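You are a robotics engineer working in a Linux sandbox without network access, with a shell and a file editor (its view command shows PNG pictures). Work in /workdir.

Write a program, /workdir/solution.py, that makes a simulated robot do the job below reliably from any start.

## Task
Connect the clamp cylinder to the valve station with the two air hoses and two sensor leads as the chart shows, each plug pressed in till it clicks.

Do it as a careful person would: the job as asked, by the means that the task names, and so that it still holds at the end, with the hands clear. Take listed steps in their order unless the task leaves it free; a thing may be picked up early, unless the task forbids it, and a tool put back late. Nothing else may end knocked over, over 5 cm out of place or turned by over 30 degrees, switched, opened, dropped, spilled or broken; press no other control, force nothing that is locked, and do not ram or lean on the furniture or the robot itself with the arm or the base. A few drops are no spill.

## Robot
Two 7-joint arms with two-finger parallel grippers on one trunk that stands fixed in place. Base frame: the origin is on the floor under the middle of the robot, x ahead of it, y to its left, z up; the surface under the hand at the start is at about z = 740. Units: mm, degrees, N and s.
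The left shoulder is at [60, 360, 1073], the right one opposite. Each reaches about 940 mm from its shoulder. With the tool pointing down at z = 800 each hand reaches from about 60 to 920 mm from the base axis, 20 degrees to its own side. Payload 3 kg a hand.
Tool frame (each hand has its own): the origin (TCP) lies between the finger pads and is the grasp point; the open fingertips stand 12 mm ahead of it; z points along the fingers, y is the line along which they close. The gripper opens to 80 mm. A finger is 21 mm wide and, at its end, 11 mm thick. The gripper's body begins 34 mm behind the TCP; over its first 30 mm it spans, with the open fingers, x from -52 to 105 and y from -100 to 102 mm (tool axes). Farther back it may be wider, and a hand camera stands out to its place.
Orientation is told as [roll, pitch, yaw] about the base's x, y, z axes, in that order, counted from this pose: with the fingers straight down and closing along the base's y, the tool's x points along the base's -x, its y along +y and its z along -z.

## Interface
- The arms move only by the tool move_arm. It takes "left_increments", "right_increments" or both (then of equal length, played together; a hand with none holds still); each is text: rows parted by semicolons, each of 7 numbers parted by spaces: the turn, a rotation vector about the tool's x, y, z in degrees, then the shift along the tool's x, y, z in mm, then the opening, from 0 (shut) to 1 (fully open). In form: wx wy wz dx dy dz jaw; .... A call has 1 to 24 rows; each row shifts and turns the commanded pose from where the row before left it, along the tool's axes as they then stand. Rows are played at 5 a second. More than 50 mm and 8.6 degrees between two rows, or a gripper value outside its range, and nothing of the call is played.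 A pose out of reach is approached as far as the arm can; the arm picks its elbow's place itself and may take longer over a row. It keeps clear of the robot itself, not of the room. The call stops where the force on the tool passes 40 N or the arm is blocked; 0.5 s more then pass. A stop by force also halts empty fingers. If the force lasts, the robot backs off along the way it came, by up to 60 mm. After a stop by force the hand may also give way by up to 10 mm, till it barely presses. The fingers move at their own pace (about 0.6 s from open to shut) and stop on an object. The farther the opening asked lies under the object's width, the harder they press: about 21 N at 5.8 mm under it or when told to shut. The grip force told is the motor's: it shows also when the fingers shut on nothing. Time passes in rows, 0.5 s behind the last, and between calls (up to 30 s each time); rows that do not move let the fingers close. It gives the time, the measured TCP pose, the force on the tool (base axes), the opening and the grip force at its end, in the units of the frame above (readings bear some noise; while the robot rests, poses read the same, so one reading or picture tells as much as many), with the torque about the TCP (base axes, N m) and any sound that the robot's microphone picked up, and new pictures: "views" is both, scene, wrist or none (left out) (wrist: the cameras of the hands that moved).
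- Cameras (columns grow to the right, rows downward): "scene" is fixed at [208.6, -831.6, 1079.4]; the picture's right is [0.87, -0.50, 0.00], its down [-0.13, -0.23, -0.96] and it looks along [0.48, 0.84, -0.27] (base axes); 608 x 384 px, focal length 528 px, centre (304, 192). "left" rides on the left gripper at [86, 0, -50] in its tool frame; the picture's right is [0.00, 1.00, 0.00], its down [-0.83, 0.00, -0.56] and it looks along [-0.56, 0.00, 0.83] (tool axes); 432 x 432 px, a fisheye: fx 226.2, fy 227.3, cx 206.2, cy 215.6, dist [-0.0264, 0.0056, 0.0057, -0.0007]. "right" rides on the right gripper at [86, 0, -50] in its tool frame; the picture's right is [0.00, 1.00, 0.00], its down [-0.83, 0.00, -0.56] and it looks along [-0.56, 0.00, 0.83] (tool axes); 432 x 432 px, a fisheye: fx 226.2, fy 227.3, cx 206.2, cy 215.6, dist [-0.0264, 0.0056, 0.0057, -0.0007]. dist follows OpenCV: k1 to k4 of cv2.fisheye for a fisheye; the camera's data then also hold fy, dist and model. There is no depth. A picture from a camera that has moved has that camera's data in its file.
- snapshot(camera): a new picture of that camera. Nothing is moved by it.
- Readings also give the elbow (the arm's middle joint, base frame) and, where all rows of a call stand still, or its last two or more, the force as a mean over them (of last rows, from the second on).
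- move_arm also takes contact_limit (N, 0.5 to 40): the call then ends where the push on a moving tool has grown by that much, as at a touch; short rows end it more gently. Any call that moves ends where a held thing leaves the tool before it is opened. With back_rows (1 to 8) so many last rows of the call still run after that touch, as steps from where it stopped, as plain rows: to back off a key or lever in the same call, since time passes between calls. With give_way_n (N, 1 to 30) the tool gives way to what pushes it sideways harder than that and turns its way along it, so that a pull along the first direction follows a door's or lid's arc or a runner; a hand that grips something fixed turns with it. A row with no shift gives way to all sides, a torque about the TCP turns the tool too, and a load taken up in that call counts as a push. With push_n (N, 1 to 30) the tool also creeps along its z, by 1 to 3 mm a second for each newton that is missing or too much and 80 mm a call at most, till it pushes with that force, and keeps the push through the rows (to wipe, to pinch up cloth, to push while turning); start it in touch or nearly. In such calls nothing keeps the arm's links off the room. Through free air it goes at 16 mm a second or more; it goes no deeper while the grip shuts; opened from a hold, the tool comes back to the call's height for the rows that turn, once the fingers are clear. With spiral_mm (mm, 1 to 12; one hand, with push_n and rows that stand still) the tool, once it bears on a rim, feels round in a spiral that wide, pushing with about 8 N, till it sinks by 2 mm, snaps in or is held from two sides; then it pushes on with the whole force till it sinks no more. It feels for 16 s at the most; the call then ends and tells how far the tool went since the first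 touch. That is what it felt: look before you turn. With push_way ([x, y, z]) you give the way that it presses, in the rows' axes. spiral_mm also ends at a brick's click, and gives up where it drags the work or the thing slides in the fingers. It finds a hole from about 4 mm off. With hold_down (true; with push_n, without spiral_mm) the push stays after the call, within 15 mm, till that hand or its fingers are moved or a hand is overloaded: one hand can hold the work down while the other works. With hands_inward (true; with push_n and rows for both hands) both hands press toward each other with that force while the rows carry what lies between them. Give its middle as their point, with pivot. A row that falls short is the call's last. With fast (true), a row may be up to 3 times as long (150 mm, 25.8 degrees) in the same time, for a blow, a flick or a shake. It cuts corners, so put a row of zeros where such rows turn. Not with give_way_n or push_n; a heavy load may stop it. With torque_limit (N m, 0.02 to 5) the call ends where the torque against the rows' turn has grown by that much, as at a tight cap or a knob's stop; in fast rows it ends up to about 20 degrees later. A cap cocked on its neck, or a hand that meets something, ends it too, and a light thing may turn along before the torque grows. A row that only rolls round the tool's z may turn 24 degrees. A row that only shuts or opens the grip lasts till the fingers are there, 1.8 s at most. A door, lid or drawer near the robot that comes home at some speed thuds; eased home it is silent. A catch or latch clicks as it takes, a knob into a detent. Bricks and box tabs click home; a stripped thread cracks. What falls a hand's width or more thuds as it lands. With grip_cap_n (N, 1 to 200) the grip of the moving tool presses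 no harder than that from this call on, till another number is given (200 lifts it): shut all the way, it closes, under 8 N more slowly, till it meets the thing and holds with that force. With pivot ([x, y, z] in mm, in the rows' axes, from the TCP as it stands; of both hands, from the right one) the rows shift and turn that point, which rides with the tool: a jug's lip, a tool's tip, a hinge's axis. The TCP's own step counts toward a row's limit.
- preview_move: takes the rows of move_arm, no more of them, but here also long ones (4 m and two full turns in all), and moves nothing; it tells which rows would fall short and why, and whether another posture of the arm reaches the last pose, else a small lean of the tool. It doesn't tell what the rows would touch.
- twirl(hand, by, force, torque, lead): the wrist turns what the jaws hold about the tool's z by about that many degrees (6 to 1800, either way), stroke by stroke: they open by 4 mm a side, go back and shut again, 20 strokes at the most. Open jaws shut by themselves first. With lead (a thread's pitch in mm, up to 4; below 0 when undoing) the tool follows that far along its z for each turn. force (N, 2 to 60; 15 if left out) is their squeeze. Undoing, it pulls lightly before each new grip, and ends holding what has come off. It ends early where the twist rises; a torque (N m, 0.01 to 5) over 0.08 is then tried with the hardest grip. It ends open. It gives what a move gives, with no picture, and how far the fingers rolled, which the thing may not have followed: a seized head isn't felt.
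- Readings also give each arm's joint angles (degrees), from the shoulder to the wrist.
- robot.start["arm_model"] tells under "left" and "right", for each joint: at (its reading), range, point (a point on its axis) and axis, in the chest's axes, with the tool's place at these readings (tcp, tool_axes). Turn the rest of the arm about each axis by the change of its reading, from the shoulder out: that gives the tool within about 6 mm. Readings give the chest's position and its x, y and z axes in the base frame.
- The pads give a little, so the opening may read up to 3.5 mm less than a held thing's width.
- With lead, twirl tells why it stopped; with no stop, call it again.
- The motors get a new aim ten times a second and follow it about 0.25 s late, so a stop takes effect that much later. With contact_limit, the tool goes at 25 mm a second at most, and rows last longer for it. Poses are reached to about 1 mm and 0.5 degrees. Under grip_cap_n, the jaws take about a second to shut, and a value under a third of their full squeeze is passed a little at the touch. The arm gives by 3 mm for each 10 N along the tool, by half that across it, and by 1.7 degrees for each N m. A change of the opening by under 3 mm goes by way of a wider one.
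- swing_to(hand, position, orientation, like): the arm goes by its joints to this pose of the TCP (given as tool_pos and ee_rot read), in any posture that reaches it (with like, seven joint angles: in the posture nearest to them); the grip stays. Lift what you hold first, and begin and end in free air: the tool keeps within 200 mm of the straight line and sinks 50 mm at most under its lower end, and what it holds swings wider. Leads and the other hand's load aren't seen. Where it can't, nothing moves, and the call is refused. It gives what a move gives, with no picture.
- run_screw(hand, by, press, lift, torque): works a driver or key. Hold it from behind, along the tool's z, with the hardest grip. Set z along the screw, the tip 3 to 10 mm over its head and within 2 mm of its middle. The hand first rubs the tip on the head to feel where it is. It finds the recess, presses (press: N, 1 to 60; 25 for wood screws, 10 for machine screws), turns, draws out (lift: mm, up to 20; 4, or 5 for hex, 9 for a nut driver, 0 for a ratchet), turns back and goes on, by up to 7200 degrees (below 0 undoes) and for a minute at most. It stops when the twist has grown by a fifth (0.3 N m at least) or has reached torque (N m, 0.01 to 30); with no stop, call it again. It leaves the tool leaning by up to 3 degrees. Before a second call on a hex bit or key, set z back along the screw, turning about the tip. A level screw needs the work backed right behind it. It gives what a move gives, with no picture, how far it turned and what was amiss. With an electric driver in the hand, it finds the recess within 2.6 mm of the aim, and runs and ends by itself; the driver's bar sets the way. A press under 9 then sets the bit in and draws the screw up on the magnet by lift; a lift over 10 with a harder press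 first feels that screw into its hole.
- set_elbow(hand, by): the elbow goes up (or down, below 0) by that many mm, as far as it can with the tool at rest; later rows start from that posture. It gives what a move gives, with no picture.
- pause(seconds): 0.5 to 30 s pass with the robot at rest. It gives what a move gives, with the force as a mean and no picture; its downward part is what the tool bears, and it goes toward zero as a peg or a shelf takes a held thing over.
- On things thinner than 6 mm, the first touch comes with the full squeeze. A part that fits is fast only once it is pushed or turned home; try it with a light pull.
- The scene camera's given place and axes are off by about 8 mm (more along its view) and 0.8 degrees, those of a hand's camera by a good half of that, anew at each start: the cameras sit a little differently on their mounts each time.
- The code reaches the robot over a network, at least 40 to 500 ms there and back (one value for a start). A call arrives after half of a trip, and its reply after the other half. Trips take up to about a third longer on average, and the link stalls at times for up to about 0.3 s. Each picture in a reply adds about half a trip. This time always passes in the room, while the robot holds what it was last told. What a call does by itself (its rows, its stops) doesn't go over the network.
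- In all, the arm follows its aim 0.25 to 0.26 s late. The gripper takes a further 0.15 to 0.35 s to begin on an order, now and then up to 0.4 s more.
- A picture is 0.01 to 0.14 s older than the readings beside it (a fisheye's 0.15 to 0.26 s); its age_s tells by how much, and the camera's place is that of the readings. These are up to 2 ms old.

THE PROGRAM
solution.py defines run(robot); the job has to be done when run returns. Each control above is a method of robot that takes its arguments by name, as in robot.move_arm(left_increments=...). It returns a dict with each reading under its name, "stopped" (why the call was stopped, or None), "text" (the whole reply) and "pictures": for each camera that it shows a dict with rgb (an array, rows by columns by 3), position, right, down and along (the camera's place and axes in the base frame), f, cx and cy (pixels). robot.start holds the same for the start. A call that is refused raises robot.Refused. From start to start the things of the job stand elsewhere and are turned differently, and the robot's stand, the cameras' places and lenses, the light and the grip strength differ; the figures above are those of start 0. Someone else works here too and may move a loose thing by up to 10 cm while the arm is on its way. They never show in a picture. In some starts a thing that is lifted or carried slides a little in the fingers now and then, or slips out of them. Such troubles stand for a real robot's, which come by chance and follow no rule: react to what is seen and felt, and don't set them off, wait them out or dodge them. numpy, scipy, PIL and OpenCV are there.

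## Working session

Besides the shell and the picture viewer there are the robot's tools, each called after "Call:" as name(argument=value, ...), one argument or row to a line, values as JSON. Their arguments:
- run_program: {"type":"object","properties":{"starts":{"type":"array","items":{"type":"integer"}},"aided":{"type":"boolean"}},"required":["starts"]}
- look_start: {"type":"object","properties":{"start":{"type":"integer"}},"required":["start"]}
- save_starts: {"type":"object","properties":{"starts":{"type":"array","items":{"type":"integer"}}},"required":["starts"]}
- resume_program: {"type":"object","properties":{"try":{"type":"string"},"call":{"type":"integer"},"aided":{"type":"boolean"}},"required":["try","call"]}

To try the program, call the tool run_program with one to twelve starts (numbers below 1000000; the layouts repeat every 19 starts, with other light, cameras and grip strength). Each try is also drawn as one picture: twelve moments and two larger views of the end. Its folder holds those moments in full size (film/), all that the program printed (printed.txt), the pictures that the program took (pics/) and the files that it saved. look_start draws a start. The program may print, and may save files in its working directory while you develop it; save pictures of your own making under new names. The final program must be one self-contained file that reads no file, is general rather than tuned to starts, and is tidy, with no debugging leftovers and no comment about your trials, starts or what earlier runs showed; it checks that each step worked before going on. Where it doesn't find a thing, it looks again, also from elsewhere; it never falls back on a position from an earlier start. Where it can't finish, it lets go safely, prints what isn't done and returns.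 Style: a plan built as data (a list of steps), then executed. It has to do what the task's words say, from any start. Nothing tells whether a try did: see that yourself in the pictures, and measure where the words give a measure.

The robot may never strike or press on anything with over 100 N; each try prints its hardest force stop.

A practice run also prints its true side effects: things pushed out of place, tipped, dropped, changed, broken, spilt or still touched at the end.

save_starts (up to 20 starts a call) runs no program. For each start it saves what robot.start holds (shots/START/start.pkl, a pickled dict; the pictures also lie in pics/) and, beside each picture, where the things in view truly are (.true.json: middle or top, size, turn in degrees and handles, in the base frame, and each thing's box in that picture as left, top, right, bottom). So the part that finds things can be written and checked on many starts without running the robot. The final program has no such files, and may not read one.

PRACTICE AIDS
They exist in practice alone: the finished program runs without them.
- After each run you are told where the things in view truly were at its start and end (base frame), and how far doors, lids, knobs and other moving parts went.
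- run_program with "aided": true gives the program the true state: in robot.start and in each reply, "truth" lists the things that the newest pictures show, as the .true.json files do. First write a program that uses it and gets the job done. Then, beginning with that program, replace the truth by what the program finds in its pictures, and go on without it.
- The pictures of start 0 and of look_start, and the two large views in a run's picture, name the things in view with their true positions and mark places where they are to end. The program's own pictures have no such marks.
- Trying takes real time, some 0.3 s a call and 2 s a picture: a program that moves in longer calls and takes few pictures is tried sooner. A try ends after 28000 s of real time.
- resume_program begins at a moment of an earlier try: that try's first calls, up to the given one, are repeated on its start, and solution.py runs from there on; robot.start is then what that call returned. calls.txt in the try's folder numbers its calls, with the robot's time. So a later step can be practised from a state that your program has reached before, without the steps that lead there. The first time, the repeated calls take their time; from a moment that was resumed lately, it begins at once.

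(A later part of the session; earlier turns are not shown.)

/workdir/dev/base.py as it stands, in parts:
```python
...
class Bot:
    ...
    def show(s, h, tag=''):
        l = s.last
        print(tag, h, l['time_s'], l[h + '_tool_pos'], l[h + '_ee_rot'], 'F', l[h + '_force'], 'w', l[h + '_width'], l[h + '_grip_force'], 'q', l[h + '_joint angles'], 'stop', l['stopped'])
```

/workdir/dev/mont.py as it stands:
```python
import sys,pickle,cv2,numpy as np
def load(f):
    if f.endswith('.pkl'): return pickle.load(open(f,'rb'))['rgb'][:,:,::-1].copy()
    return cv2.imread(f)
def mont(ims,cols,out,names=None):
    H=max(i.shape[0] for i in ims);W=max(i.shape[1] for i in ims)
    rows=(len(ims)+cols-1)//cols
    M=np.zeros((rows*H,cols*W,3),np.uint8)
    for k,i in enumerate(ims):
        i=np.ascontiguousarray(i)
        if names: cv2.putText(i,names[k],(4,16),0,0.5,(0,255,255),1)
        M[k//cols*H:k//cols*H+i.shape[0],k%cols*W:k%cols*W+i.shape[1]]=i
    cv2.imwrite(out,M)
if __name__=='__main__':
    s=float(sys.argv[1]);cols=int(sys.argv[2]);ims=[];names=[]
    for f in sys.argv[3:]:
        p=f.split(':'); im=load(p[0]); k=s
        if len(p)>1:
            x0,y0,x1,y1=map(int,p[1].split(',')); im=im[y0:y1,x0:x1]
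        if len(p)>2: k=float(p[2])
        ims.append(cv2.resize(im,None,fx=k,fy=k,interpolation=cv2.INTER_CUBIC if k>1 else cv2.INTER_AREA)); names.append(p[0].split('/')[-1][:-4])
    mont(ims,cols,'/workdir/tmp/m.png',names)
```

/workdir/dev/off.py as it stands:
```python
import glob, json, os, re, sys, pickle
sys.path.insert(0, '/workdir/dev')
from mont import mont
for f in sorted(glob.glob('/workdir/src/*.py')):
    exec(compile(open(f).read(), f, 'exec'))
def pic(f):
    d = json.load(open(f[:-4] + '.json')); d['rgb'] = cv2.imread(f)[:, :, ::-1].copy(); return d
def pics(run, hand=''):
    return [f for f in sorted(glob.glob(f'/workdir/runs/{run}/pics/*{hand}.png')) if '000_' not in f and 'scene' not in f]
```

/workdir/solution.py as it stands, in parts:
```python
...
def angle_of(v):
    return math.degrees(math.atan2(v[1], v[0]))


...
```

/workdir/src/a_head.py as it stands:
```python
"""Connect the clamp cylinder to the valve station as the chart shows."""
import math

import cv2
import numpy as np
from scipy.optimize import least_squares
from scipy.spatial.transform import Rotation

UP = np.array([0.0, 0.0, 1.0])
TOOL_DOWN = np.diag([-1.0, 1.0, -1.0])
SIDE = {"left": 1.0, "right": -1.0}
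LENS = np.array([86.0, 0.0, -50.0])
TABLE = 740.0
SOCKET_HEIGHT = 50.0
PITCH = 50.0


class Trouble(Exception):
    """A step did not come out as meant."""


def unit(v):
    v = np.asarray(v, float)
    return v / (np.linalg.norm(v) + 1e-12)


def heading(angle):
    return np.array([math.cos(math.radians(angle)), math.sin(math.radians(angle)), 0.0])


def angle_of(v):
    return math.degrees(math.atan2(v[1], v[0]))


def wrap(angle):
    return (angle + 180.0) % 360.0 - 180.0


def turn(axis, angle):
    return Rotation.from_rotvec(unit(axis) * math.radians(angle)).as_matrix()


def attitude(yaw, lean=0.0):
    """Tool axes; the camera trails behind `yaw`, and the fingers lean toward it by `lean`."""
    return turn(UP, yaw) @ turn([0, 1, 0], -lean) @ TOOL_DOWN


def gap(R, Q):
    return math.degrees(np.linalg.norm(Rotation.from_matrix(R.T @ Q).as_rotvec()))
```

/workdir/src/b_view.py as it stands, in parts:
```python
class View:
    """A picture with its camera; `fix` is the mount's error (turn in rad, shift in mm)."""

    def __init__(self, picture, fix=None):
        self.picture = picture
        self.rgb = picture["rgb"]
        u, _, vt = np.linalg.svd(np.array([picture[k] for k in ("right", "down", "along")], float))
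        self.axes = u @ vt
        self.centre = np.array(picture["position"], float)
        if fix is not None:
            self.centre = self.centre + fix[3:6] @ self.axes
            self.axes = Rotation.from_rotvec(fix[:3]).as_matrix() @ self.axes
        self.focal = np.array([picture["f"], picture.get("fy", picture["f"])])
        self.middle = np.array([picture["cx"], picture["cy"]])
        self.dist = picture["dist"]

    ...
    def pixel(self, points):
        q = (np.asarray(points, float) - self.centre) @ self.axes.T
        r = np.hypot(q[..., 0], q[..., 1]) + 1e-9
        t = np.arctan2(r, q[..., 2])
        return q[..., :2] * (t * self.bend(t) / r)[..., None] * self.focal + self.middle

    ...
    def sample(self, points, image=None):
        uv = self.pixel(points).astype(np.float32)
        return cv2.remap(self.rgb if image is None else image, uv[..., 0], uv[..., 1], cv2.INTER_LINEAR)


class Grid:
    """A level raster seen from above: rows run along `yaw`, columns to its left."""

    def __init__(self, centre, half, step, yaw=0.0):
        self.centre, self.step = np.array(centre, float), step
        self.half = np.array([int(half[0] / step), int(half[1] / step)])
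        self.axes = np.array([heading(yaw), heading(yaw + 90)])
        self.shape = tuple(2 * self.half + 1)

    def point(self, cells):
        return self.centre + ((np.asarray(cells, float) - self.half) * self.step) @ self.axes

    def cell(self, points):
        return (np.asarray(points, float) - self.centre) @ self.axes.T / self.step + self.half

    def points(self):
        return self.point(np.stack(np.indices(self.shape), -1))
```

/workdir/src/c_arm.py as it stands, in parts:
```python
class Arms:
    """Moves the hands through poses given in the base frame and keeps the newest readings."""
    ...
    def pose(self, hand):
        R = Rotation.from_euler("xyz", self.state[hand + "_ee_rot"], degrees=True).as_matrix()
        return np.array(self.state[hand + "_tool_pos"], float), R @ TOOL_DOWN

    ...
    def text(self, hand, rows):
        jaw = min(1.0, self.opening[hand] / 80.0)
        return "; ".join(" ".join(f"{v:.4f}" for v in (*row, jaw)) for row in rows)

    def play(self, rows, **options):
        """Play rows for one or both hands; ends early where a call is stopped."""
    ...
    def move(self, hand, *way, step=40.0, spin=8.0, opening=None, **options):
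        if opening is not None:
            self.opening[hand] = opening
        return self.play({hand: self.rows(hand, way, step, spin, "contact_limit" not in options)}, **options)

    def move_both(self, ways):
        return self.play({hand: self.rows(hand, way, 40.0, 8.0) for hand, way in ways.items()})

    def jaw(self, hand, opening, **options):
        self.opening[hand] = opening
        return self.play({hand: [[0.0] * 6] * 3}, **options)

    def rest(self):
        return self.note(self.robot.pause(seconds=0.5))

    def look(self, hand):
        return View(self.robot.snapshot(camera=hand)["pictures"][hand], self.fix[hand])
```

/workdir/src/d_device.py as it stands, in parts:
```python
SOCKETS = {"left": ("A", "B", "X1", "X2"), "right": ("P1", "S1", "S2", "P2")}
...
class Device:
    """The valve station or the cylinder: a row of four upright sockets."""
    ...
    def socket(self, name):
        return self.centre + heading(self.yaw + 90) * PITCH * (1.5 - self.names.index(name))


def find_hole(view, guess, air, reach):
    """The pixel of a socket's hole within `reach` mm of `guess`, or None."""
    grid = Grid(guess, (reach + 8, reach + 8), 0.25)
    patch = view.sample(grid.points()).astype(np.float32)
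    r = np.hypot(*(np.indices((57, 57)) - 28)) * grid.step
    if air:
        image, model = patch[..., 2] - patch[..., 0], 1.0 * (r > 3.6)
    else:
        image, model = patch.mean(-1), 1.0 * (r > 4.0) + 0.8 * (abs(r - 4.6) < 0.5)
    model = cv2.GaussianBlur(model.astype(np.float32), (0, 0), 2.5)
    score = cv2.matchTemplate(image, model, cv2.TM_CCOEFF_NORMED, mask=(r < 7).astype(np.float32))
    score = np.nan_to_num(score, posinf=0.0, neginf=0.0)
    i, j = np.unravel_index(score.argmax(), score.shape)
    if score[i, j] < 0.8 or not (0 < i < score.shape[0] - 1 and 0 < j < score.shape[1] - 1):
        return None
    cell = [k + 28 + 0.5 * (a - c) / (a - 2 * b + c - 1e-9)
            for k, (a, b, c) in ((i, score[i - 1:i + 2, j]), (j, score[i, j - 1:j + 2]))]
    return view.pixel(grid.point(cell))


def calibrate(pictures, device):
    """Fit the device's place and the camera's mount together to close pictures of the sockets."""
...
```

View /workdir/tmp/m.png

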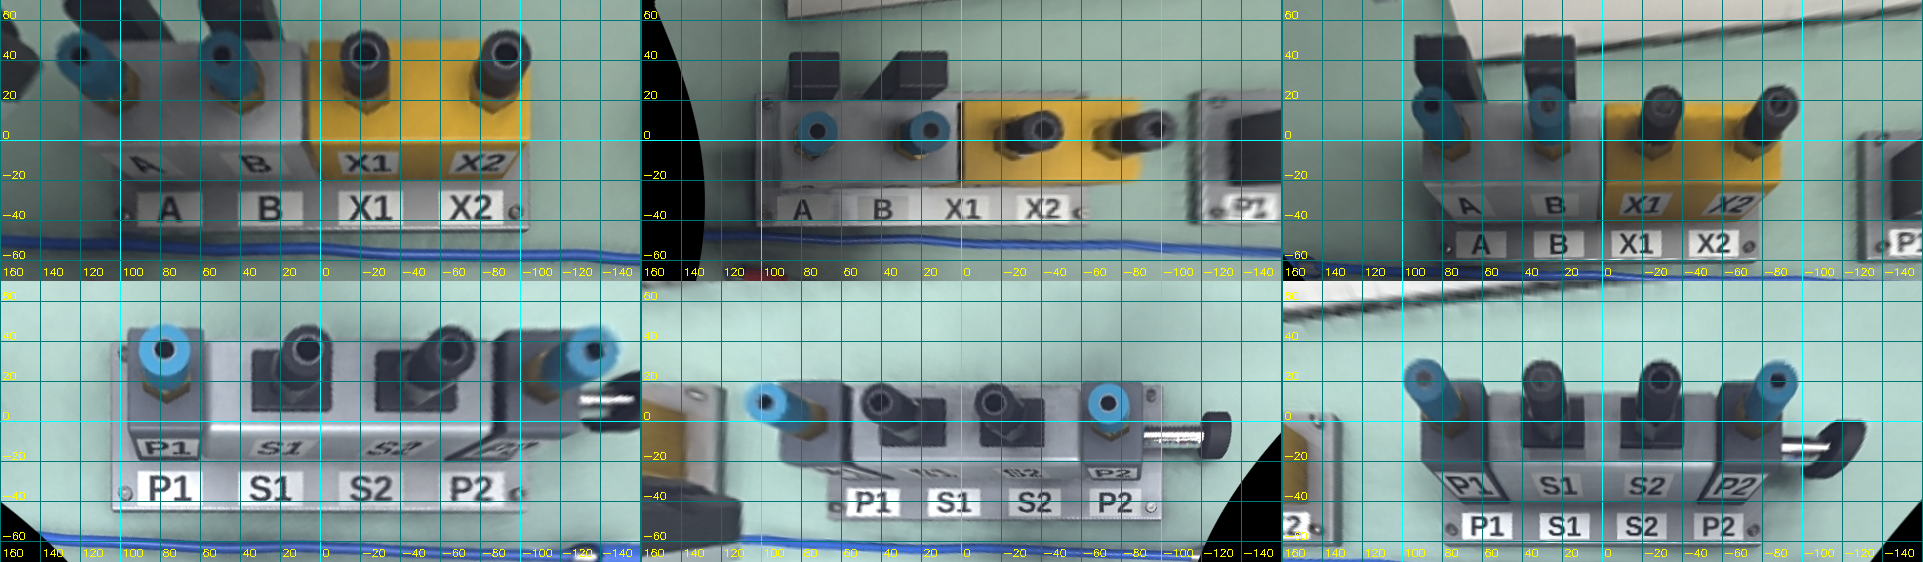

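```bash
cd /workdir; python3 - <<'EOF'
s=open('src/b_view.py').read()
s=s.replace('''    def __init__(self, picture, fix=None):
        self.picture = picture
        self.rgb = picture["rgb"]
        u, _, vt = np.linalg.svd(np.array([picture[k] for k in ("right", "down", "along")], float))
        self.axes = u @ vt
        self.centre = np.array(picture["position"], float)
''','''    def __init__(self, picture, fix=None, opening=80.0):
        self.picture, self.opening = picture, opening
        self.rgb = picture["rgb"]
        u, _, vt = np.linalg.svd(np.array([picture[k] for k in ("right", "down", "along")], float))
        self.axes = u @ vt
        self.centre = np.array(picture["position"], float)
        self.tool = self.axes.T @ LENS_AXES
        self.tcp = self.centre - self.tool @ LENS
''')
s=s.replace('''

class Grid:''','''
    def blocked(self, points, origin, axes, boxes):
        """Whether the lines of sight to `points` pass through any of the boxes (low corner, high corner)."""
        start = ((self.centre - origin) @ axes).astype(np.float32)
        d = ((points - self.centre) @ axes).astype(np.float32)
        inverse = [1 / np.where(abs(d[..., k]) < 1e-6, 1e-6, d[..., k]) for k in range(3)]
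        hit = np.zeros(points.shape[:-1], bool)
        for low, high in boxes:
            enter, leave = 0.0, 1.0
            for k in range(3):
                a, b = (low[k] - start[k]) * inverse[k], (high[k] - start[k]) * inverse[k]
                enter, leave = np.maximum(enter, np.minimum(a, b)), np.minimum(leave, np.maximum(a, b))
            hit |= enter < leave
        return hit

    def shows(self, points):
        """Whether points lie in the picture and are not behind the hand itself."""
        uv = self.pixel(points)
        inside = (uv > 2).all(-1) & (uv < np.array(self.rgb.shape[1::-1]) - 3).all(-1)
        inside &= np.linalg.norm(uv - self.middle, axis=-1) < 1.02 * self.focal[0]
        boxes, w = [((-52, -110, -100), (24, 110, -31))], self.opening / 2
        for near, far, z0, z1 in ((w - 2, w + 15, -12, 14), (w + 2, w + 32, -40, -5)):
            boxes += [((-13, near, z0), (13, far, z1)), ((-13, -far, z0), (13, -near, z1))]
        return inside & ~self.blocked(points, self.tcp, self.tool, boxes)


class Grid:''')
open('src/b_view.py','w').write(s)
s=open('src/a_head.py').read()
s=s.replace('''TABLE =''','''LENS_AXES = np.array([[0.0, 1.0, 0.0], [-0.8275, 0.0, -0.5614], [-0.5614, 0.0, 0.8275]])
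TABLE =''')
open('src/a_head.py','w').write(s)
s=open('src/d_device.py').read()
s=s.replace('''

def find_hole''','''
    def axes(self):
        return turn(UP, self.yaw)

    def boxes(self, margin=0.0, plugged=()):
        """What stands above the base plate, about the middle of the row."""
        boxes = [((-20, -90, -SOCKET_HEIGHT), (20, 90, -12)), ((-10, -85, -12), (10, 85, 0))]
        if self.names == SOCKETS["left"]:
            boxes.append(((20, 12, -SOCKET_HEIGHT), (43, 88, -3)))
        else:
            boxes.append(((-14, -143, -SOCKET_HEIGHT + 6), (14, -90, -14)))
        for name in set(plugged) & set(self.names):
            y = PITCH * (1.5 - self.names.index(name))
            boxes.append(((-7, y - 7, 0), (7, y + 7, 38)))
        return [(np.array(low) - margin, np.array(high) + margin) for low, high in boxes]

    def on_plate(self, points, margin=0.0):
        q = (points - self.centre) @ self.axes()
        return (abs(q[..., 0] + 1.5) < 43 + margin) & (abs(q[..., 1]) < 105 + margin)


def find_hole''')
open('src/d_device.py','w').write(s)
EOF
cat > src/e_table.py <<'EOF'


RADIUS = 7.0
BODY = 27.0
# Each colour divided by the mat's colour, channel by channel.
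TINTS = {"red": (1.3, 0.27, 0.31), "blue": (0.27, 0.48, 1.17), "yellow": (1.46, 1.0, 0.28)}
COLOURS = (*TINTS, "black")


def blur(image, sigma):
    """Gaussian blur, done on a coarser raster where it is wide."""
    k = max(1, int(sigma / 3))
    if k == 1:
        return cv2.GaussianBlur(image, (0, 0), sigma)
    small = cv2.resize(image, (image.shape[1] // k, image.shape[0] // k), interpolation=cv2.INTER_AREA)
    return cv2.resize(cv2.GaussianBlur(small, (0, 0), sigma / k), image.shape[1::-1])


def ramp(x, low, high):
    return np.clip((x - low) / (high - low), 0.0, 1.0)


def mat_colour(rgb, seen):
    green = seen & (rgb[..., 1] > 0.525 * (rgb[..., 0] + rgb[..., 2])) & (rgb[..., 2] > 0.6 * rgb[..., 1])
    if green.sum() < 100:
        raise Trouble("the table is not in view")
    return np.median(rgb[green], axis=0)


def colour_layers(ratio):
    """How much each spot looks like each line's colour, from 0 to 1."""
    light = ratio.mean(-1)
    chroma = (ratio - light[..., None]) / (light[..., None] + 0.15)
    strength = np.linalg.norm(chroma, axis=-1) + 1e-6
    ways = {name: unit(np.array(tint) - np.mean(tint)).astype(np.float32) for name, tint in TINTS.items()}
    match = {name: chroma @ way / strength for name, way in ways.items()}
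    best = np.max(list(match.values()), axis=0)
    layers = {name: ramp(strength, 0.2, 0.6) * ramp(m, 0.75, 0.9) * ramp(m - best, -0.04, 0.0) for name, m in match.items()}
    layers["black"] = ramp(ratio.max(-1), 0.78, 0.45) * ramp(strength, 0.42, 0.27)
    return layers


class Plug:
    def __init__(self, colour, centre, yaw, score):
        self.colour, self.centre, self.yaw, self.score = colour, centre, yaw, score


class Top:
    """One picture laid out on the table: where each colour, and anything but bare mat, is seen."""

    def __init__(self, view, grid, devices=(), plugged=()):
        self.view, self.grid = view, grid
        points = grid.points()
        rgb = view.sample(points).astype(np.float32) + 2
        self.seen = view.shows(points)
        self.plate = np.zeros(grid.shape, bool)
        for device in devices:
            self.seen &= ~view.blocked(points, device.centre, device.axes(), device.boxes(2.5, plugged))
            self.plate |= device.on_plate(points, 1.0)
        mat = mat_colour(rgb, self.seen)
        ratio = rgb / mat
        light = ratio.mean(-1)
        bare = self.seen & ~self.plate & (np.linalg.norm(ratio / light[..., None] - 1, axis=-1) < 0.085) & (light > 0.33)
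        for _ in range(2):
            weight = bare.astype(np.float32)
            total, count = 1e-5 * mat, 1e-5
            for share, width in ((1.0, 9.0), (0.03, 40.0)):
                total = total + share * blur(rgb * weight[..., None], width / grid.step)
                count = count + share * blur(weight, width / grid.step)[..., None]
            ratio = rgb / (total / count)
            bare &= abs(ratio.mean(-1) - 1) < 0.2
        self.table = self.outline(bare)
        self.seen &= self.table
        self.layers = {name: (layer * self.seen).astype(np.float32) for name, layer in colour_layers(ratio).items()}
        self.ratio = ratio

    def outline(self, bare):
        """The table top: the hull of the large patches of mat."""
        solid = cv2.morphologyEx(bare.astype(np.uint8), cv2.MORPH_OPEN, np.ones((int(12 / self.grid.step),) * 2, np.uint8))
        count, labels, stats, _ = cv2.connectedComponentsWithStats(solid)
        large = np.flatnonzero(stats[1:, cv2.CC_STAT_AREA] * self.grid.step ** 2 > 1500) + 1
        table = np.zeros(bare.shape, np.uint8)
        if len(large):
            cv2.fillConvexPoly(table, cv2.convexHull(cv2.findNonZero(np.isin(labels, large).astype(np.uint8))), 1)
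        return table > 0

    def read(self, image, points):
        cells = self.grid.cell(points).astype(np.float32)
        flat = cells.reshape(-1, cells.shape[-2], 2) if cells.ndim > 1 else cells.reshape(1, 1, 2)
        values = cv2.remap(image.astype(np.float32, copy=False), flat[..., 1], flat[..., 0], cv2.INTER_LINEAR)
        return values.reshape(cells.shape[:-1])

    def plug_score(self, colour, centres, yaws):
        """How well plugs at these places, pins toward `yaws`, fit the picture."""
        a = np.radians(yaws)
        along = np.stack([np.cos(a), np.sin(a), 0 * a], -1)[:, None]
        across = np.stack([-np.sin(a), np.cos(a), 0 * a], -1)[:, None]

        def mean(us, vs):
            u, v = (k.reshape(1, -1, 1) for k in np.meshgrid(us, vs))
            return self.read(self.layers[colour], centres[:, None] + u * along + v * across).mean(1)

        body = mean(np.linspace(-12.5, 12.5, 11), np.linspace(-6, 6, 7))
        flanks = mean(np.linspace(-12, 12, 7), (-10, -8, 8, 10))
        front = mean((14.5, 16.5, 19, 23, 27), np.linspace(-6, 6, 5))
        shoulders = mean((-14.5, -16.5, -19), (-6.5, -5.5, 5.5, 6.5))
        line = np.max([mean(np.linspace(-22, -34, 5), (v - 1, v, v + 1)) for v in (-3, 0, 3)], axis=0)
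        return body - 0.5 * flanks - 0.6 * front - 0.3 * shoulders + 0.25 * np.minimum(line, 0.6)

    def plugs(self, colour, least=0.55):
        """The plugs of one colour that lie in view, best first."""
        step = self.grid.step
        blobs = cv2.GaussianBlur(self.layers[colour], (0, 0), 4.5 / step)
        size = 2 * int(6 / step) + 1
        peaks = np.argwhere((blobs == cv2.dilate(blobs, np.ones((size, size), np.uint8))) & (blobs > 0.42))
        found = []
        for cell in sorted(peaks, key=lambda c: -blobs[tuple(c)])[:25]:
            centre, yaw = self.grid.point(cell), 0.0
            for shift, swing, turns in ((3.0, 10.0, 18), (1.0, 4.0, 3), (0.35, 1.5, 3)):
                moves = np.mgrid[-3:4, -3:4, -turns:turns + 1].reshape(3, -1).T
                centres = centre + np.pad(moves[:, :2] * shift, ((0, 0), (0, 1)))
                scores = self.plug_score(colour, centres, yaw + moves[:, 2] * swing)
                k = scores.argmax()
                centre, yaw = centres[k], wrap(yaw + moves[k, 2] * swing)
                if scores[k] < least - 0.2:
                    break
            if scores[k] >= least:
                found.append(Plug(colour, centre, yaw, float(scores[k])))
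        return distinct(found)


def distinct(plugs):
    kept = []
    for plug in sorted(plugs, key=lambda p: -p.score):
        if all(np.linalg.norm(plug.centre - other.centre) > 22 for other in kept):
            kept.append(plug)
    return kept
EOF
cat > dev/t4.py <<'EOF'
exec(open('/workdir/dev/off.py').read())
import time
np.set_printoptions(precision=1,suppress=True,linewidth=200)
def truth(st):
    T=json.load(open(f'/workdir/shots/{st%19}/pics/000_scene.true.json'))['things']
    T=[t for t in T if 'plug' in t['name']]
    return {c:[np.array(t['centre']) for t in T[2*i:2*i+2]] for i,c in enumerate(COLOURS)}
def vis(top,plugs=()):
    L=top.layers
    im=np.stack([L['blue']+L['black'],L['yellow']+L['black'],L['red']+L['yellow']+L['black']],-1)
    im=np.clip(im*255+(~top.seen)[...,None]*60,0,255).astype(np.uint8)
    raw=top.view.sample(top.grid.points())[:,:,::-1].copy()
    for p in plugs:
        a=heading(p.yaw);b=heading(p.yaw+90)
        q=top.grid.cell(np.array([p.centre+u*a+v*b for u,v in ((13.5,7),(25,0),(13.5,-7),(-13.5,-7),(-13.5,7))]))[:,::-1]
        cv2.polylines(raw,[np.round(q*16).astype(np.int32)],True,(255,0,255),1,cv2.LINE_AA,4)
    return np.hstack([raw[::-1,::-1],im[::-1,::-1]])
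if __name__=='__main__':
  ims=[]
  for st,cen in ((0,((758.5,.5),(764.5,-280.5))),(9,((763,-46),(760,-333))),(2,((664,101),(656.5,-178.5))),(7,((806.5,153.5),(806.5,-133.5))),(14,((661,50),(653.5,-225))),(18,((659.5,99.5),(662.5,-186)))):
    fx={};D=[]
    for h,c in zip(('left','right'),cen):
        P=[pic(f) for f in pics(f'005_start{st}',h)[1:5]]
        ok,fx[h],d,m,s=calibrate(P,Device(SOCKETS[h],[*c,790])); D.append(d)
    T=truth(st)
    for h in SIDE:
        v=View(pic(pics(f'005_start{st}',h)[0]),fx[h]); t0=time.time()
        top=Top(v,Grid([(300+D[0].centre[0]+50)/2,190*SIDE[h]-20,747],((D[0].centre[0]+50-300)/2,350),1.0),D); t1=time.time()
        ps=[p for c in COLOURS for p in top.plugs(c,0.4)]
        print(st,h,round(t1-t0,2),round(time.time()-t1,2),' | '.join('%s %.2f %s %d'%(p.colour[:3],p.score,min(((p.centre+2*heading(p.yaw)-t)[:2] for t in T[p.colour]),key=np.linalg.norm),p.yaw) for p in ps))
        if st in (9,7,2): ims.append(cv2.resize(vis(top,ps),None,fx=0.7,fy=0.7,interpolation=cv2.INTER_AREA))
  mont(ims,2,'/workdir/tmp/m.png')
EOF
python3 dev/t4.py
```

```text
0 left 0.74 0.5 red 0.95 [-1.8  1. ] 84 | blu 0.82 [-1.4  1.7] 90 | yel 0.93 [-1.2  1.3] 84 | bla 0.85 [-156.  272.] -97 | bla 0.79 [-1.3  1. ] 88 | bla 0.62 [-213.5   13.1] 135 | bla 0.50 [-232.9  -41.6] -104
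0 right 0.59 0.71 red 0.92 [-1.3  0.4] -98 | red 0.91 [1.5 7.9] 73 | blu 0.72 [-1.4 -0.6] -90 | yel 0.77 [ 0.7 -0.6] -88 | bla 0.97 [-0.4 -5.7] 90 | bla 0.81 [-0.9 -0. ] -94
9 left 0.56 0.33 red 0.87 [-2.8 -0.7] 90 | blu 0.89 [-2.2  1.6] 81 | yel 0.73 [-2.2  1.6] 82 | bla 0.72 [-1.8  2.3] 90
9 right 0.56 0.58 red 0.85 [-1.4 -0.4] 80 | red 0.81 [-1.  -5.3] -87 | blu 0.62 [-1.3 -3.6] -96 | yel 0.77 [-1. -5.] -96 | yel 0.76 [-0.2  2. ] 82 | bla 0.78 [ 0.2 -2.6] -90 | bla 0.76 [-0.1  0. ] 90
2 left 0.46 0.41 red 0.90 [0.3 1. ] 86 | blu 0.77 [0.6 1.6] 87 | yel 0.82 [0.4 1. ] 94 | bla 0.75 [0.2 1.6] 87 | bla 0.66 [0.5 6.7] -90
2 right 0.39 0.33 red 0.89 [ 0.3 -1.2] -115 | red 0.43 [ -11.1 -229. ] -78 | blu 0.68 [ 1.5 -1.4] -60 | yel 0.79 [ 1.8 -2.4] -60 | bla 0.73 [ 0.5 -0.7] -90
7 left 0.52 0.5 red 0.93 [-0.3  2. ] 96 | blu 0.83 [-0.5  3.3] 91 | yel 0.80 [0.1 4.3] 84 | bla 0.98 [-0.6  3.1] -86 | bla 0.72 [0.6 2.3] 88 | bla 0.56 [-176.5  209.5] -111 | bla 0.47 [-278.2  -98.3] 136
7 right 0.48 0.32 red 0.82 [ 6.5 -0.9] -52 | blu 0.72 [ 0.6 -0.3] -98 | yel 0.87 [ 0.1 -0.6] -93 | bla 0.87 [-0.4 -0.6] -88 | bla 0.57 [-157.6 -135.7] 95
14 left 0.37 0.22 red 1.00 [-0.3  1.6] 90 | blu 0.87 [-0.3  1.6] 90 | yel 0.88 [-1.1  3. ] 94 | bla 0.72 [-0.5  1. ] 96
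14 right 0.36 0.37 red 0.93 [-1.3 -1. ] -90 | blu 0.63 [-1.3 -2. ] -90 | yel 0.80 [-0.8 -2. ] -84 | bla 0.74 [-0.5 -2. ] -86 | bla 0.74 [-0.9  3.6] 95
18 left 0.48 0.33 red 0.95 [-2.1 -0.5] 112 | blu 0.75 [-2.2  1.3] 94 | yel 0.86 [-0.9  3. ] 78 | bla 0.80 [-1.   1.7] 80
18 right 0.47 0.65 red 0.95 [-1.7 -3.4] -90 | red 0.50 [ 21.8 -42.7] 104 | red 0.45 [  54.3 -127.5] -61 | red 0.41 [ 26.5 -69. ] -84 | blu 0.73 [-1.8 -2.3] -94 | yel 0.80 [-1.1 -1. ] -101 | bla 0.78 [0.6 0.7] -101
```

View /workdir/tmp/m.png

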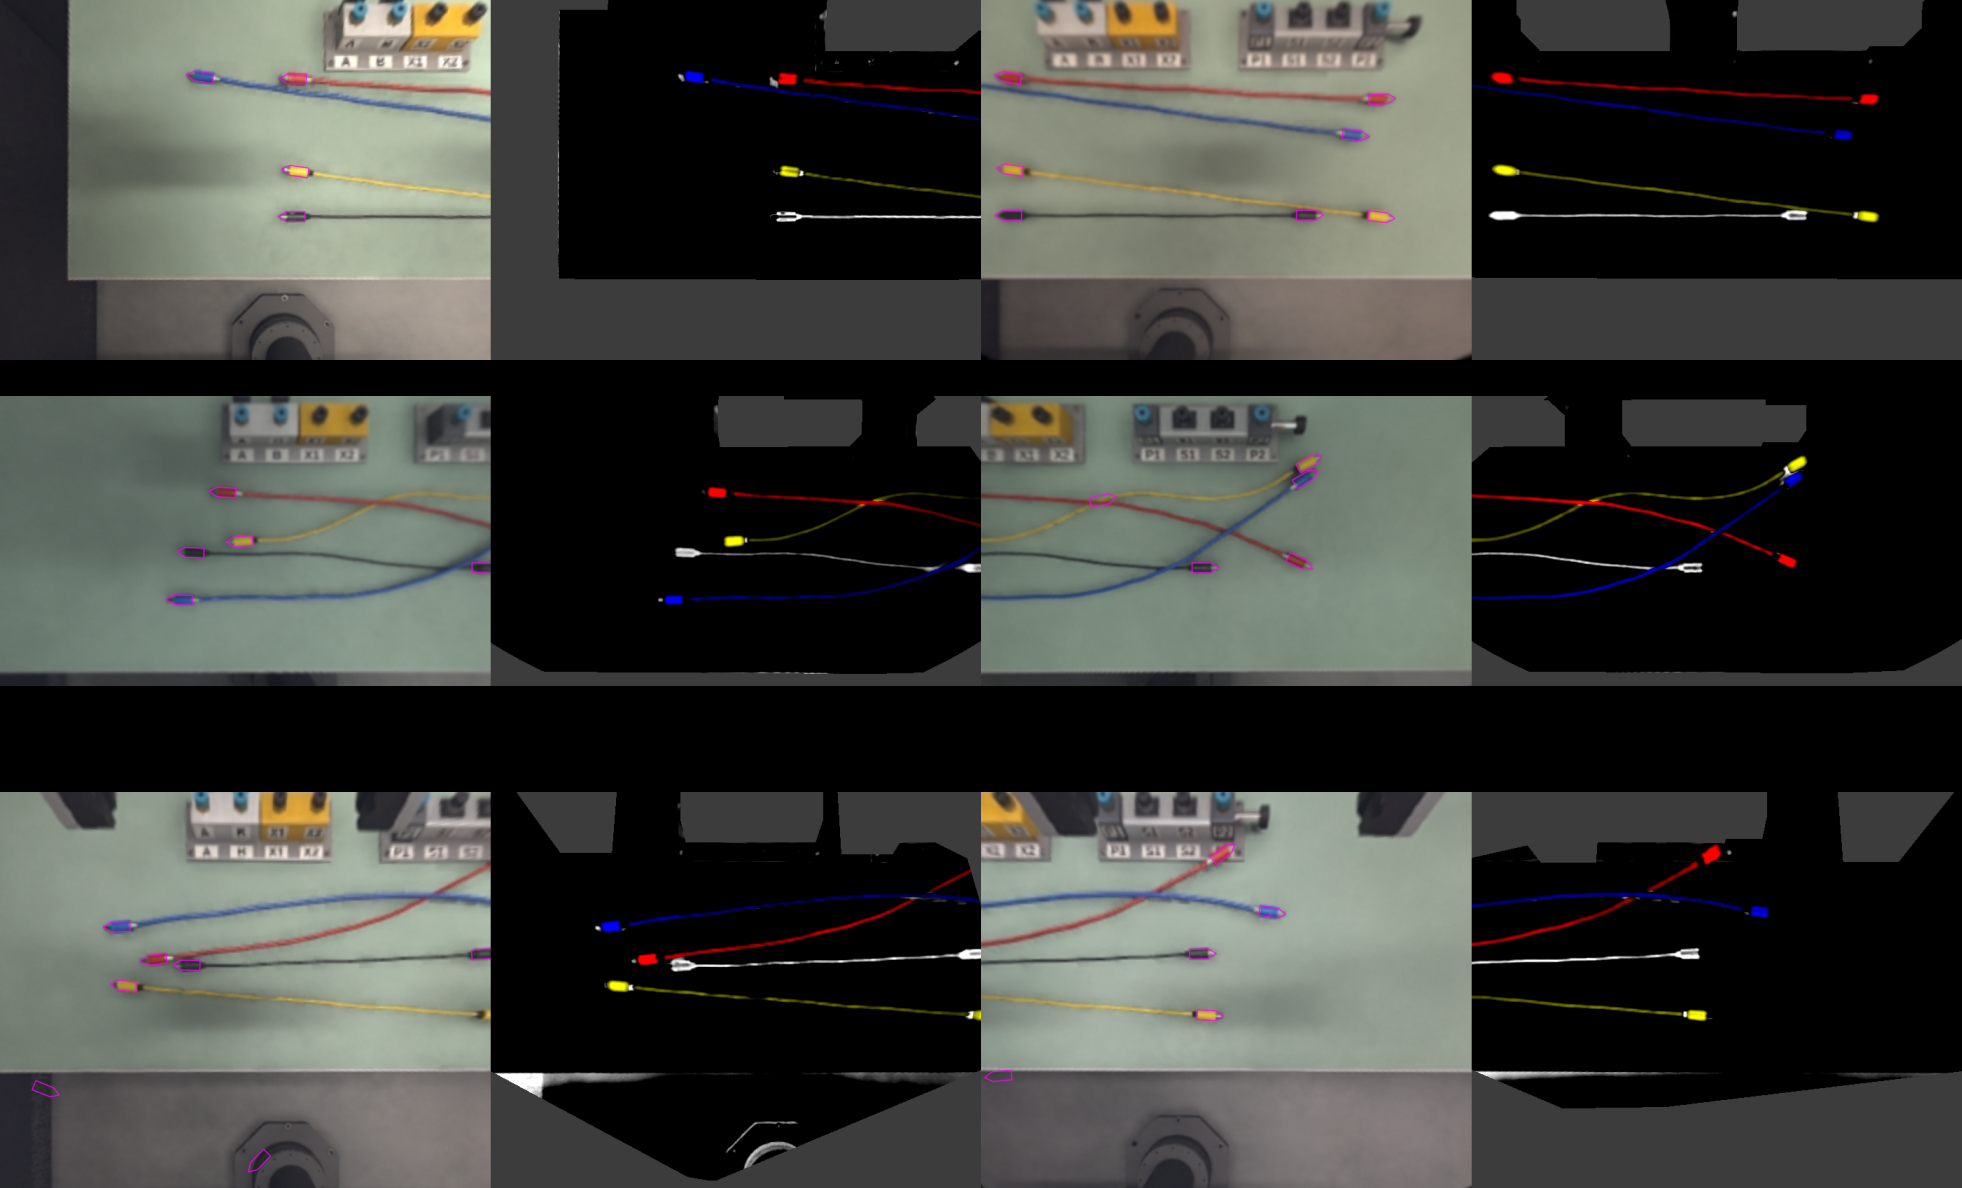

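```bash
cd /workdir; cat > dev/e5.py <<'EOF'

def run(robot):
    a = Arms(robot); log = open('log.txt', 'w')
    a.move_both({'left': [([560, 170, 1030], attitude(0, -8))], 'right': [([400, -480, 1030], attitude(0, 0))]}); a.rest()
    def prev(way):
        rows = a.rows('left', way, 1e4, 1e4, False) if False else None
        p0, R0 = a.pose('left'); rows = []
        for p, R in way:
            p = np.array(p, float)
            rows.append([*Rotation.from_matrix(R0.T @ R).as_rotvec(degrees=True), *(R0.T @ (p - p0))]); p0, R0 = p, R
        return robot.preview_move(left_increments=a.text('left', rows))
    texts = set()
    for yaw in (0, 45, 90, 125):
        print('pick yaw', yaw, file=log)
        for x in (780, 700, 620, 500, 380):
            line = ''
            for y in (480, 350, 200, 100, 0, -100):
                R = attitude(yaw - 180, -45)
                Rm = attitude(wrap(yaw - 180) / 2, -25)
                r = prev([([(x + 560) / 2, (y + 170) / 2, 980], Rm), ([x, y, 860], R), ([x, y, 757], R)])
                texts.add(r['text']); line += ' ' + ('ok  ' if 'short' not in r['text'] or 'no row' in r['text'].lower() else 'FAIL')
            print(x, line, file=log)
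    print(r.keys(), file=log)
    for yaw in (-30, -15, 0, 15):
        print('insert yaw', yaw, file=log)
        for x in (815, 765, 665):
            line = ''
            for y in (250, 175, 100, 0, -130):
                R = attitude(yaw, 45)
                r = prev([([x - 10, y, 940], R), ([x - 10, y, 803], R)])
                texts.add(r['text']); line += ' ' + ('ok  ' if 'short' not in r['text'] or 'no row' in r['text'].lower() else 'FAIL')
            print(x, line, file=log)
    for t in sorted(texts, key=len)[::max(1, len(texts) // 7)]: print(t, '\n', file=log)
    log.close()
EOF
cat src/a_head.py src/b_view.py src/c_arm.py dev/e5.py > solution.py
```

```text
(no output)
```

Call:
run_program(
  starts=[0],
)

```text
start 0: the program ran to its end; ended at 64 s after 182 calls; force stops 0; side effects: none; picture: runs/006_start0/film.png
truly, at the start (base frame, mm): air hose middle [644.0, -157.0, 743.0]; hose plug middle [687.0, 101.0, 747.0], turned -26.0 degrees; hose plug middle [601.0, -416.0, 747.0], turned -168.0 degrees; air hose middle [707.0, -113.0, 743.0]; hose plug middle [717.0, 199.0, 747.0], turned -10.0 degrees; hose plug middle [697.0, -424.0, 747.0], turned -12.0 degrees; sensor lead middle [544.0, -46.0, 743.0]; sensor plug middle [498.0, 203.0, 747.0], turned 175.0 degrees; sensor plug middle [608.0, -296.0, 747.0], turned 4.0 degrees; sensor lead middle [562.0, -75.0, 744.0]; sensor plug middle [564.0, 135.0, 747.0], turned -179.0 degrees; sensor plug middle [551.0, -285.0, 747.0], turned -4.0 degrees
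truly, at the end (base frame, mm): air hose middle [644.0, -157.0, 743.0]; hose plug middle [687.0, 101.0, 747.0], turned -26.0 degrees; hose plug middle [601.0, -416.0, 747.0], turned -168.0 degrees; air hose middle [707.0, -113.0, 743.0]; hose plug middle [717.0, 199.0, 747.0], turned -10.0 degrees; hose plug middle [697.0, -424.0, 747.0], turned -12.0 degrees; sensor lead middle [544.0, -46.0, 743.0]; sensor plug middle [498.0, 203.0, 747.0], turned 175.0 degrees; sensor plug middle [608.0, -296.0, 747.0], turned 4.0 degrees; sensor lead middle [562.0, -75.0, 744.0]; sensor plug middle [564.0, 135.0, 747.0], turned -179.0 degrees; sensor plug middle [551.0, -285.0, 747.0], turned -4.0 degrees
```

```bash
cd /workdir; cat runs/006_start0/log.txt
```

```text
pick yaw 0
780  ok   ok   ok   ok   ok   ok  
700  ok   ok   ok   ok   ok   ok  
620  ok   ok   ok   ok   ok   ok  
500  ok   ok   ok   ok   ok   ok  
380  FAIL FAIL ok   ok   ok   ok  
pick yaw 45
780  ok   ok   ok   ok   ok   FAIL
700  ok   ok   ok   ok   ok   ok  
620  ok   ok   ok   ok   ok   ok  
500  ok   ok   ok   ok   ok   ok  
380  ok   ok   ok   ok   ok   ok  
pick yaw 90
780  ok   ok   ok   FAIL FAIL FAIL
700  ok   ok   ok   ok   FAIL FAIL
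620  ok   ok   ok   ok   ok   FAIL
500  ok   ok   ok   ok   ok   ok  
380  ok   ok   ok   ok   ok   ok  
pick yaw 125
780  FAIL FAIL FAIL FAIL FAIL FAIL
700  ok   ok   ok   FAIL FAIL FAIL
620  ok   ok   ok   ok   FAIL FAIL
500  ok   ok   ok   ok   ok   FAIL
380  ok   ok   ok   ok   ok   ok  
dict_keys(['stopped', 'text', 'every row is in reach', 'pictures'])
insert yaw -30
815  ok   ok   ok   ok   ok  
765  ok   ok   ok   ok   ok  
665  ok   ok   ok   ok   ok  
insert yaw -15
815  ok   ok   ok   ok   ok  
765  ok   ok   ok   ok   ok  
665  ok   ok   ok   ok   ok  
insert yaw 0
815  ok   ok   ok   ok   ok  
765  ok   ok   ok   ok   ok  
665  ok   ok   ok   ok   ok  
insert yaw 15
815  ok   ok   ok   ok   FAIL
765  ok   ok   ok   ok   ok  
665  ok   ok   ok   ok   ok  
every row is in reach 

left hand would fall short: row 2, 3 (row 2: the arm is stretched; short by 81.0 mm and 16.0 degrees; no clear posture reaches the last pose from here) 

left hand would fall short: row 2, 3 (row 2: the arm is stretched; short by 136.0 mm and 36.0 degrees; no clear posture reaches the last pose from here) 

left hand would fall short: row 2, 3 (row 2: the arm is stretched; short by 146.0 mm and 25.0 degrees; no clear posture reaches the last pose from here) 

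left hand would fall short: row 2, 3 (row 2: the arm is stretched; short by 202.0 mm and 32.0 degrees; no clear posture reaches the last pose from here) 

left hand would fall short: row 2, 3 (row 2: the arm is stretched; short by 41.0 mm and 12.0 degrees; no clear posture reaches the last pose from here; it does with the tool turned by [0.0, -21.0, -21.0] degrees about the base axes) 

left hand would fall short: row 2, 3 (row 2: the arm is stretched; short by 39.0 mm and 9.0 degrees; no clear posture reaches the last pose from here; it does with the tool turned by [-9.0, -24.0, -15.0] degrees about the base axes) 

left hand would fall short: row 2, 3 (row 2: the arm is stretched; short by 57.0 mm and 15.0 degrees; no clear posture reaches the last pose from here; it does with the tool turned by [-21.0, -15.0, -15.0] degrees about the base axes) 
```

```bash
cd /workdir; python3 - <<'EOF'
s=open('src/e_table.py').read()
s=s.replace('''    layers = {name: ramp(strength, 0.2, 0.6) * ramp(m, 0.75, 0.9) * ramp(m - best, -0.04, 0.0) for name, m in match.items()}
''','''    layers = {name: ramp(strength, *VIVID[name]) * ramp(m, 0.75, 0.9) * ramp(m - best, -0.04, 0.0)
              for name, m in match.items()}
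''')
s=s.replace('''COLOURS =''','''VIVID = {"red": (0.22, 0.65), "blue": (0.15, 0.45), "yellow": (0.17, 0.5)}
COLOURS =''')
s=s.replace('''        self.layers = {name: (layer * self.seen).astype(np.float32) for name, layer in colour_layers(ratio).items()}
        self.ratio = ratio
''','''        layers = colour_layers(ratio)
        gloss = cv2.getStructuringElement(cv2.MORPH_ELLIPSE, (2 * int(2.5 / grid.step) + 1,) * 2)
        layers["black"] = cv2.morphologyEx(layers["black"], cv2.MORPH_CLOSE, gloss) * (1 - sum(layers[c] for c in TINTS))
        self.layers = {name: (np.maximum(layer, 0) * self.seen).astype(np.float32) for name, layer in layers.items()}
        foreign = np.linalg.norm(ratio / ratio.mean(-1, keepdims=True) - 1, axis=-1) > 0.2
        self.clutter = ((sum(self.layers.values()) > 0.45) | (foreign & ~self.plate) | ~self.seen).astype(np.float32)
''')
a=s.index('    def outline'); b=s.index('    def read')
s=s[:a]+'''    def outline(self, bare):
        """The table top: the hull of the largest stretch of mat, lines across it bridged."""
        def square(size):
            return np.ones((int(size / self.grid.step),) * 2, np.uint8)

        solid = cv2.morphologyEx(bare.astype(np.uint8), cv2.MORPH_OPEN, square(6))
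        solid = cv2.morphologyEx(solid, cv2.MORPH_CLOSE, square(36))
        count, labels, stats, _ = cv2.connectedComponentsWithStats(solid)
        table = np.zeros(bare.shape, np.uint8)
        if count > 1:
            largest = labels == 1 + stats[1:, cv2.CC_STAT_AREA].argmax()
            cv2.fillConvexPoly(table, cv2.convexHull(cv2.findNonZero(largest.astype(np.uint8))), 1)
        return table > 0

'''+s[b:]
s=s.replace('''        return distinct(found)
''','''        return distinct(found)

    def follow(self, plug, length=260):
        """Points along the plug's line, every 5 mm, with its heading there and how plainly it shows."""
        point, yaw = plug.centre - heading(plug.yaw) * 20, plug.yaw + 180
        swings, path, lost = np.arange(-24.0, 25.0, 3.0), [], 0
        while len(path) * 5 < length and lost < 16:
            ways = np.array([heading(yaw + s) for s in swings])
            ahead = point + ways[:, None] * np.array([5.0, 10.0, 15.0, 20.0])[:, None]
            values = sum(self.read(self.layers[plug.colour], ahead + side * np.cross(UP, ways)[:, None]) for side in (-1.2, 0, 1.2)) / 3
            k = (values.mean(1) - 0.0003 * swings ** 2).argmax()
            point, yaw = ahead[k, 0], yaw + 0.7 * swings[k]
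            lost = 0 if values[k, 0] > 0.3 else lost + 1
            path.append((point, yaw, values[k, 0]))
        return path[:len(path) - lost]

    def crowding(self, point, yaw, inner, outer, length=13.0):
        """Square millimetres of things on the strips, right and left of a line, where the fingers go."""
        v = np.arange(inner, outer + 0.1, 1.0)
        u, v = (k[..., None] for k in np.meshgrid(np.arange(-length, length + 0.1, 1.0), np.concatenate([v, -v])))
        return float(self.read(self.clutter, point + u * heading(yaw) + v * heading(yaw + 90)).sum())
''')
open('src/e_table.py','w').write(s)
s=open('src/c_arm.py').read()
s=s.replace('''["pictures"][hand], self.fix[hand])''','''["pictures"][hand], self.fix[hand], self.width(hand))''')
open('src/c_arm.py','w').write(s)
EOF
cat > dev/e6.py <<'EOF'

LOG = None
def log(*a):
    with open('log.txt', 'a') as f: print(*[np.round(x, 1) if isinstance(x, (np.ndarray, float)) else x for x in a], file=f)

def turning(p, a, q, b):
    n = max(1, math.ceil(max(abs(b[0] - a[0]), abs(b[1] - a[1])) / 15))
    return [(p + (q - p) * f, attitude(a[0] + (b[0] - a[0]) * f, a[1] + (b[1] - a[1]) * f)) for f in np.linspace(0, 1, n + 1)[1:]]

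class Job:
    def __init__(s, robot):
        s.a = Arms(robot); s.dev = {}; s.plugged = {}; s.att = {h: (0, 0) for h in SIDE}
    def travel(s, h, q, att, high=940, **kw):
        p, _ = s.a.pose(h); q = np.array(q, float)
        p1 = np.array([p[0], p[1], max(p[2], high)]); q1 = np.array([q[0], q[1], max(q[2], high)])
        way = [(p1, attitude(*s.att[h]))] + turning(p1, s.att[h], q1, att) + [(q, attitude(*att))]
        s.att[h] = att
        r = s.a.move(h, *way, **kw)
        if r['stopped']: log('STOP', r['stopped'])
        return r
    def home(s, h):
        s.travel(h, [560, 200 * SIDE[h] + s.mid + 50, 1030], (0, -8), opening=80)
    def setup(s):
        a = s.a; s.mid = -70
        a.move_both({h: [([560, 190 * k - 20, 1030], attitude(0, -8))] for h, k in SIDE.items()}); a.rest()
        vs = {h: a.look(h) for h in SIDE}
        for h in SIDE:
            g = Grid([730, -60, 790], (160, 400), 1.5)
            hsv = cv2.cvtColor(vs[h].sample(g.points()), cv2.COLOR_RGB2HSV_FULL).astype(float)
            hue = hsv[..., 0] * 360 / 256
            m = ((hue > 183) & (hue < 208) & (hsv[..., 1] > 110) & (hsv[..., 2] > 50)).astype(np.float32)
            m = cv2.GaussianBlur(m, (0, 0), 4)
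            k = int(round((50 if h == 'left' else 150) / 1.5))
            sc = np.minimum(m[:, :-k], m[:, k:])
            s.dev[h] = Device(SOCKETS[h], g.point(np.unravel_index(sc.argmax(), sc.shape)) + [0, -25 if h == 'left' else 75, 0])
        s.mid = (s.dev['left'].centre[1] + s.dev['right'].centre[1]) / 2
        for h, k in SIDE.items():
            o = 'left' if h == 'right' else 'right'
            a.move(o, ([480, -k * 330 + s.mid, 1030], attitude(0))); s.att[o] = (0, 0)
            c = s.dev[h].centre; az = angle_of(c - [60, 360 * k, 0]); P = []
            for lean, roll, off in ((10, -75, [15, 0, 75]), (10, 75, [15, 0, 75]), (5, 0, [35, 0, 95]), (25, 0, [20, 0, 110])):
                R = attitude(az, lean) @ turn(UP, roll + az)
                a.move(h, (c + off, R)); a.rest(); P.append(a.look(h).picture)
                log('view', a.pose(h)[0] - c - off)
            ok, a.fix[h], s.dev[h], m, d = calibrate(P, s.dev[h]); log(h, ok, s.dev[h].centre, s.dev[h].yaw, len(m), float(m.max()), d[3:] * 10)
            s.att[h] = (0, 25)
        for h in SIDE: s.home(h)
    def survey(s, h):
        s.a.rest(); x1 = s.dev[h].centre[0] + 50
        return Top(s.a.look(h), Grid([(300 + x1) / 2, 190 * SIDE[h] + s.mid + 50, 747], ((x1 - 300) / 2, 350), 1.0), s.dev.values(), s.plugged)
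    def find(s, h, col):
        top = s.survey(h); ps = top.plugs(col)
        log('found', [(p.centre.round(), round(p.yaw), round(p.score, 2)) for p in ps])
        return max(ps, key=lambda p: p.centre[1] * SIDE[h])
    def refine(s, h, plug):
        s.a.rest()
        top = Top(s.a.look(h), Grid(plug.centre, (75, 75), 0.5), s.dev.values(), s.plugged)
        ps = top.plugs(plug.colour); log('close', [(p.centre, round(p.yaw), round(p.score, 2), round(top.crowding(p.centre, p.yaw, 9.5, 23))) for p in ps])
        return ps[0]
    def grasp(s, h, plug, lean):
        a = s.a
        def att(p): return ((wrap((p.yaw - 180) * SIDE[h] + 60) - 60) * SIDE[h], -lean)
        s.travel(h, plug.centre - heading(plug.yaw) * (30 if lean else 0) + UP * 75, att(plug), opening=21)
        plug = s.refine(h, plug); s.att[h] = att(plug); R = attitude(*s.att[h])
        g = plug.centre - heading(plug.yaw) * 1.5
        a.move(h, (g + UP * 45, R), (g + UP * 22, R), step=15)
        r = a.move(h, (g + UP * 2, R), step=2.5, contact_limit=3); log('touch', a.pose(h)[0] - g, r[h + '_force'])
        a.jaw(h, 0); p, R = a.pose(h); log('grip', a.width(h), a.state[h + '_grip_force'], p - g)
        a.look(h)
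        return R.T @ (plug.centre - p), R.T @ heading(plug.yaw)
    def relay(s, h, col, to, yaw):
        a = s.a; plug = s.find(h, col); s.grasp(h, plug, 0)
        p, R = a.pose(h)
        s.travel(h, [*to, p[2] + 1.5], ((wrap((yaw - 180) * SIDE[h] + 60) - 60) * SIDE[h], 0), high=p[2] + 25, step=15, spin=5)
        a.jaw(h, 24); a.look(h); s.home(h)
    def connect(s, h, col, name):
        a = s.a; log('=====', col, name)
        plug = s.find(h, col); off, ax = s.grasp(h, plug, 45)
        off[1] = 0; d = s.dev[h]; S = d.socket(name); R = attitude(d.yaw, 45)
        seat = S + UP * 13.5 - R @ off
        s.travel(h, seat + UP * 45, (d.yaw, 45), high=925, step=25, spin=6); log('over', a.width(h), a.state[h + '_force'])
        a.move(h, (seat + UP * 20, R), step=10); a.rest(); a.look(h); log('near', a.pose(h)[0] - seat)
        r = a.move(h, (seat - UP * 2, R), step=1.5, contact_limit=3); log('contact', a.pose(h)[0] - seat, r[h + '_force'], r.get('heard'))
        r = a.play({h: [[0.0] * 6] * 5}, push_n=20, spiral_mm=5, push_way=list(R.T @ -UP))
        log('push', a.pose(h)[0] - seat, r[h + '_ee_rot'], r.get(h + '_mean force'), r.get('heard'), r['stopped'][:70])
        p, R = a.pose(h)
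        r = a.move(h, (p + UP * 3, R), step=0.4, contact_limit=4); log('pull', a.pose(h)[0] - p, r[h + '_force'], r.get('heard'), bool(r['stopped']))
        a.jaw(h, 24); s.plugged[name] = col
        a.move(h, (p - heading(d.yaw) * 25 + UP * 25, R), step=12); a.look(h)
        s.home(h); a.robot.snapshot(camera='scene')

def run(robot):
    j = Job(robot); j.setup()
    j.relay('left', 'red', (640, 110), 65)
    for col, l, r in (('blue', 'B', 'P2'), ('red', 'A', 'P1'), ('yellow', 'X1', 'S2'), ('black', 'X2', 'S1')):
        j.connect('left', col, l); j.connect('right', col, r)
    j.survey('left'); j.survey('right')
EOF
cat src/*.py dev/e6.py > solution.py
```

```text
(no output)
```

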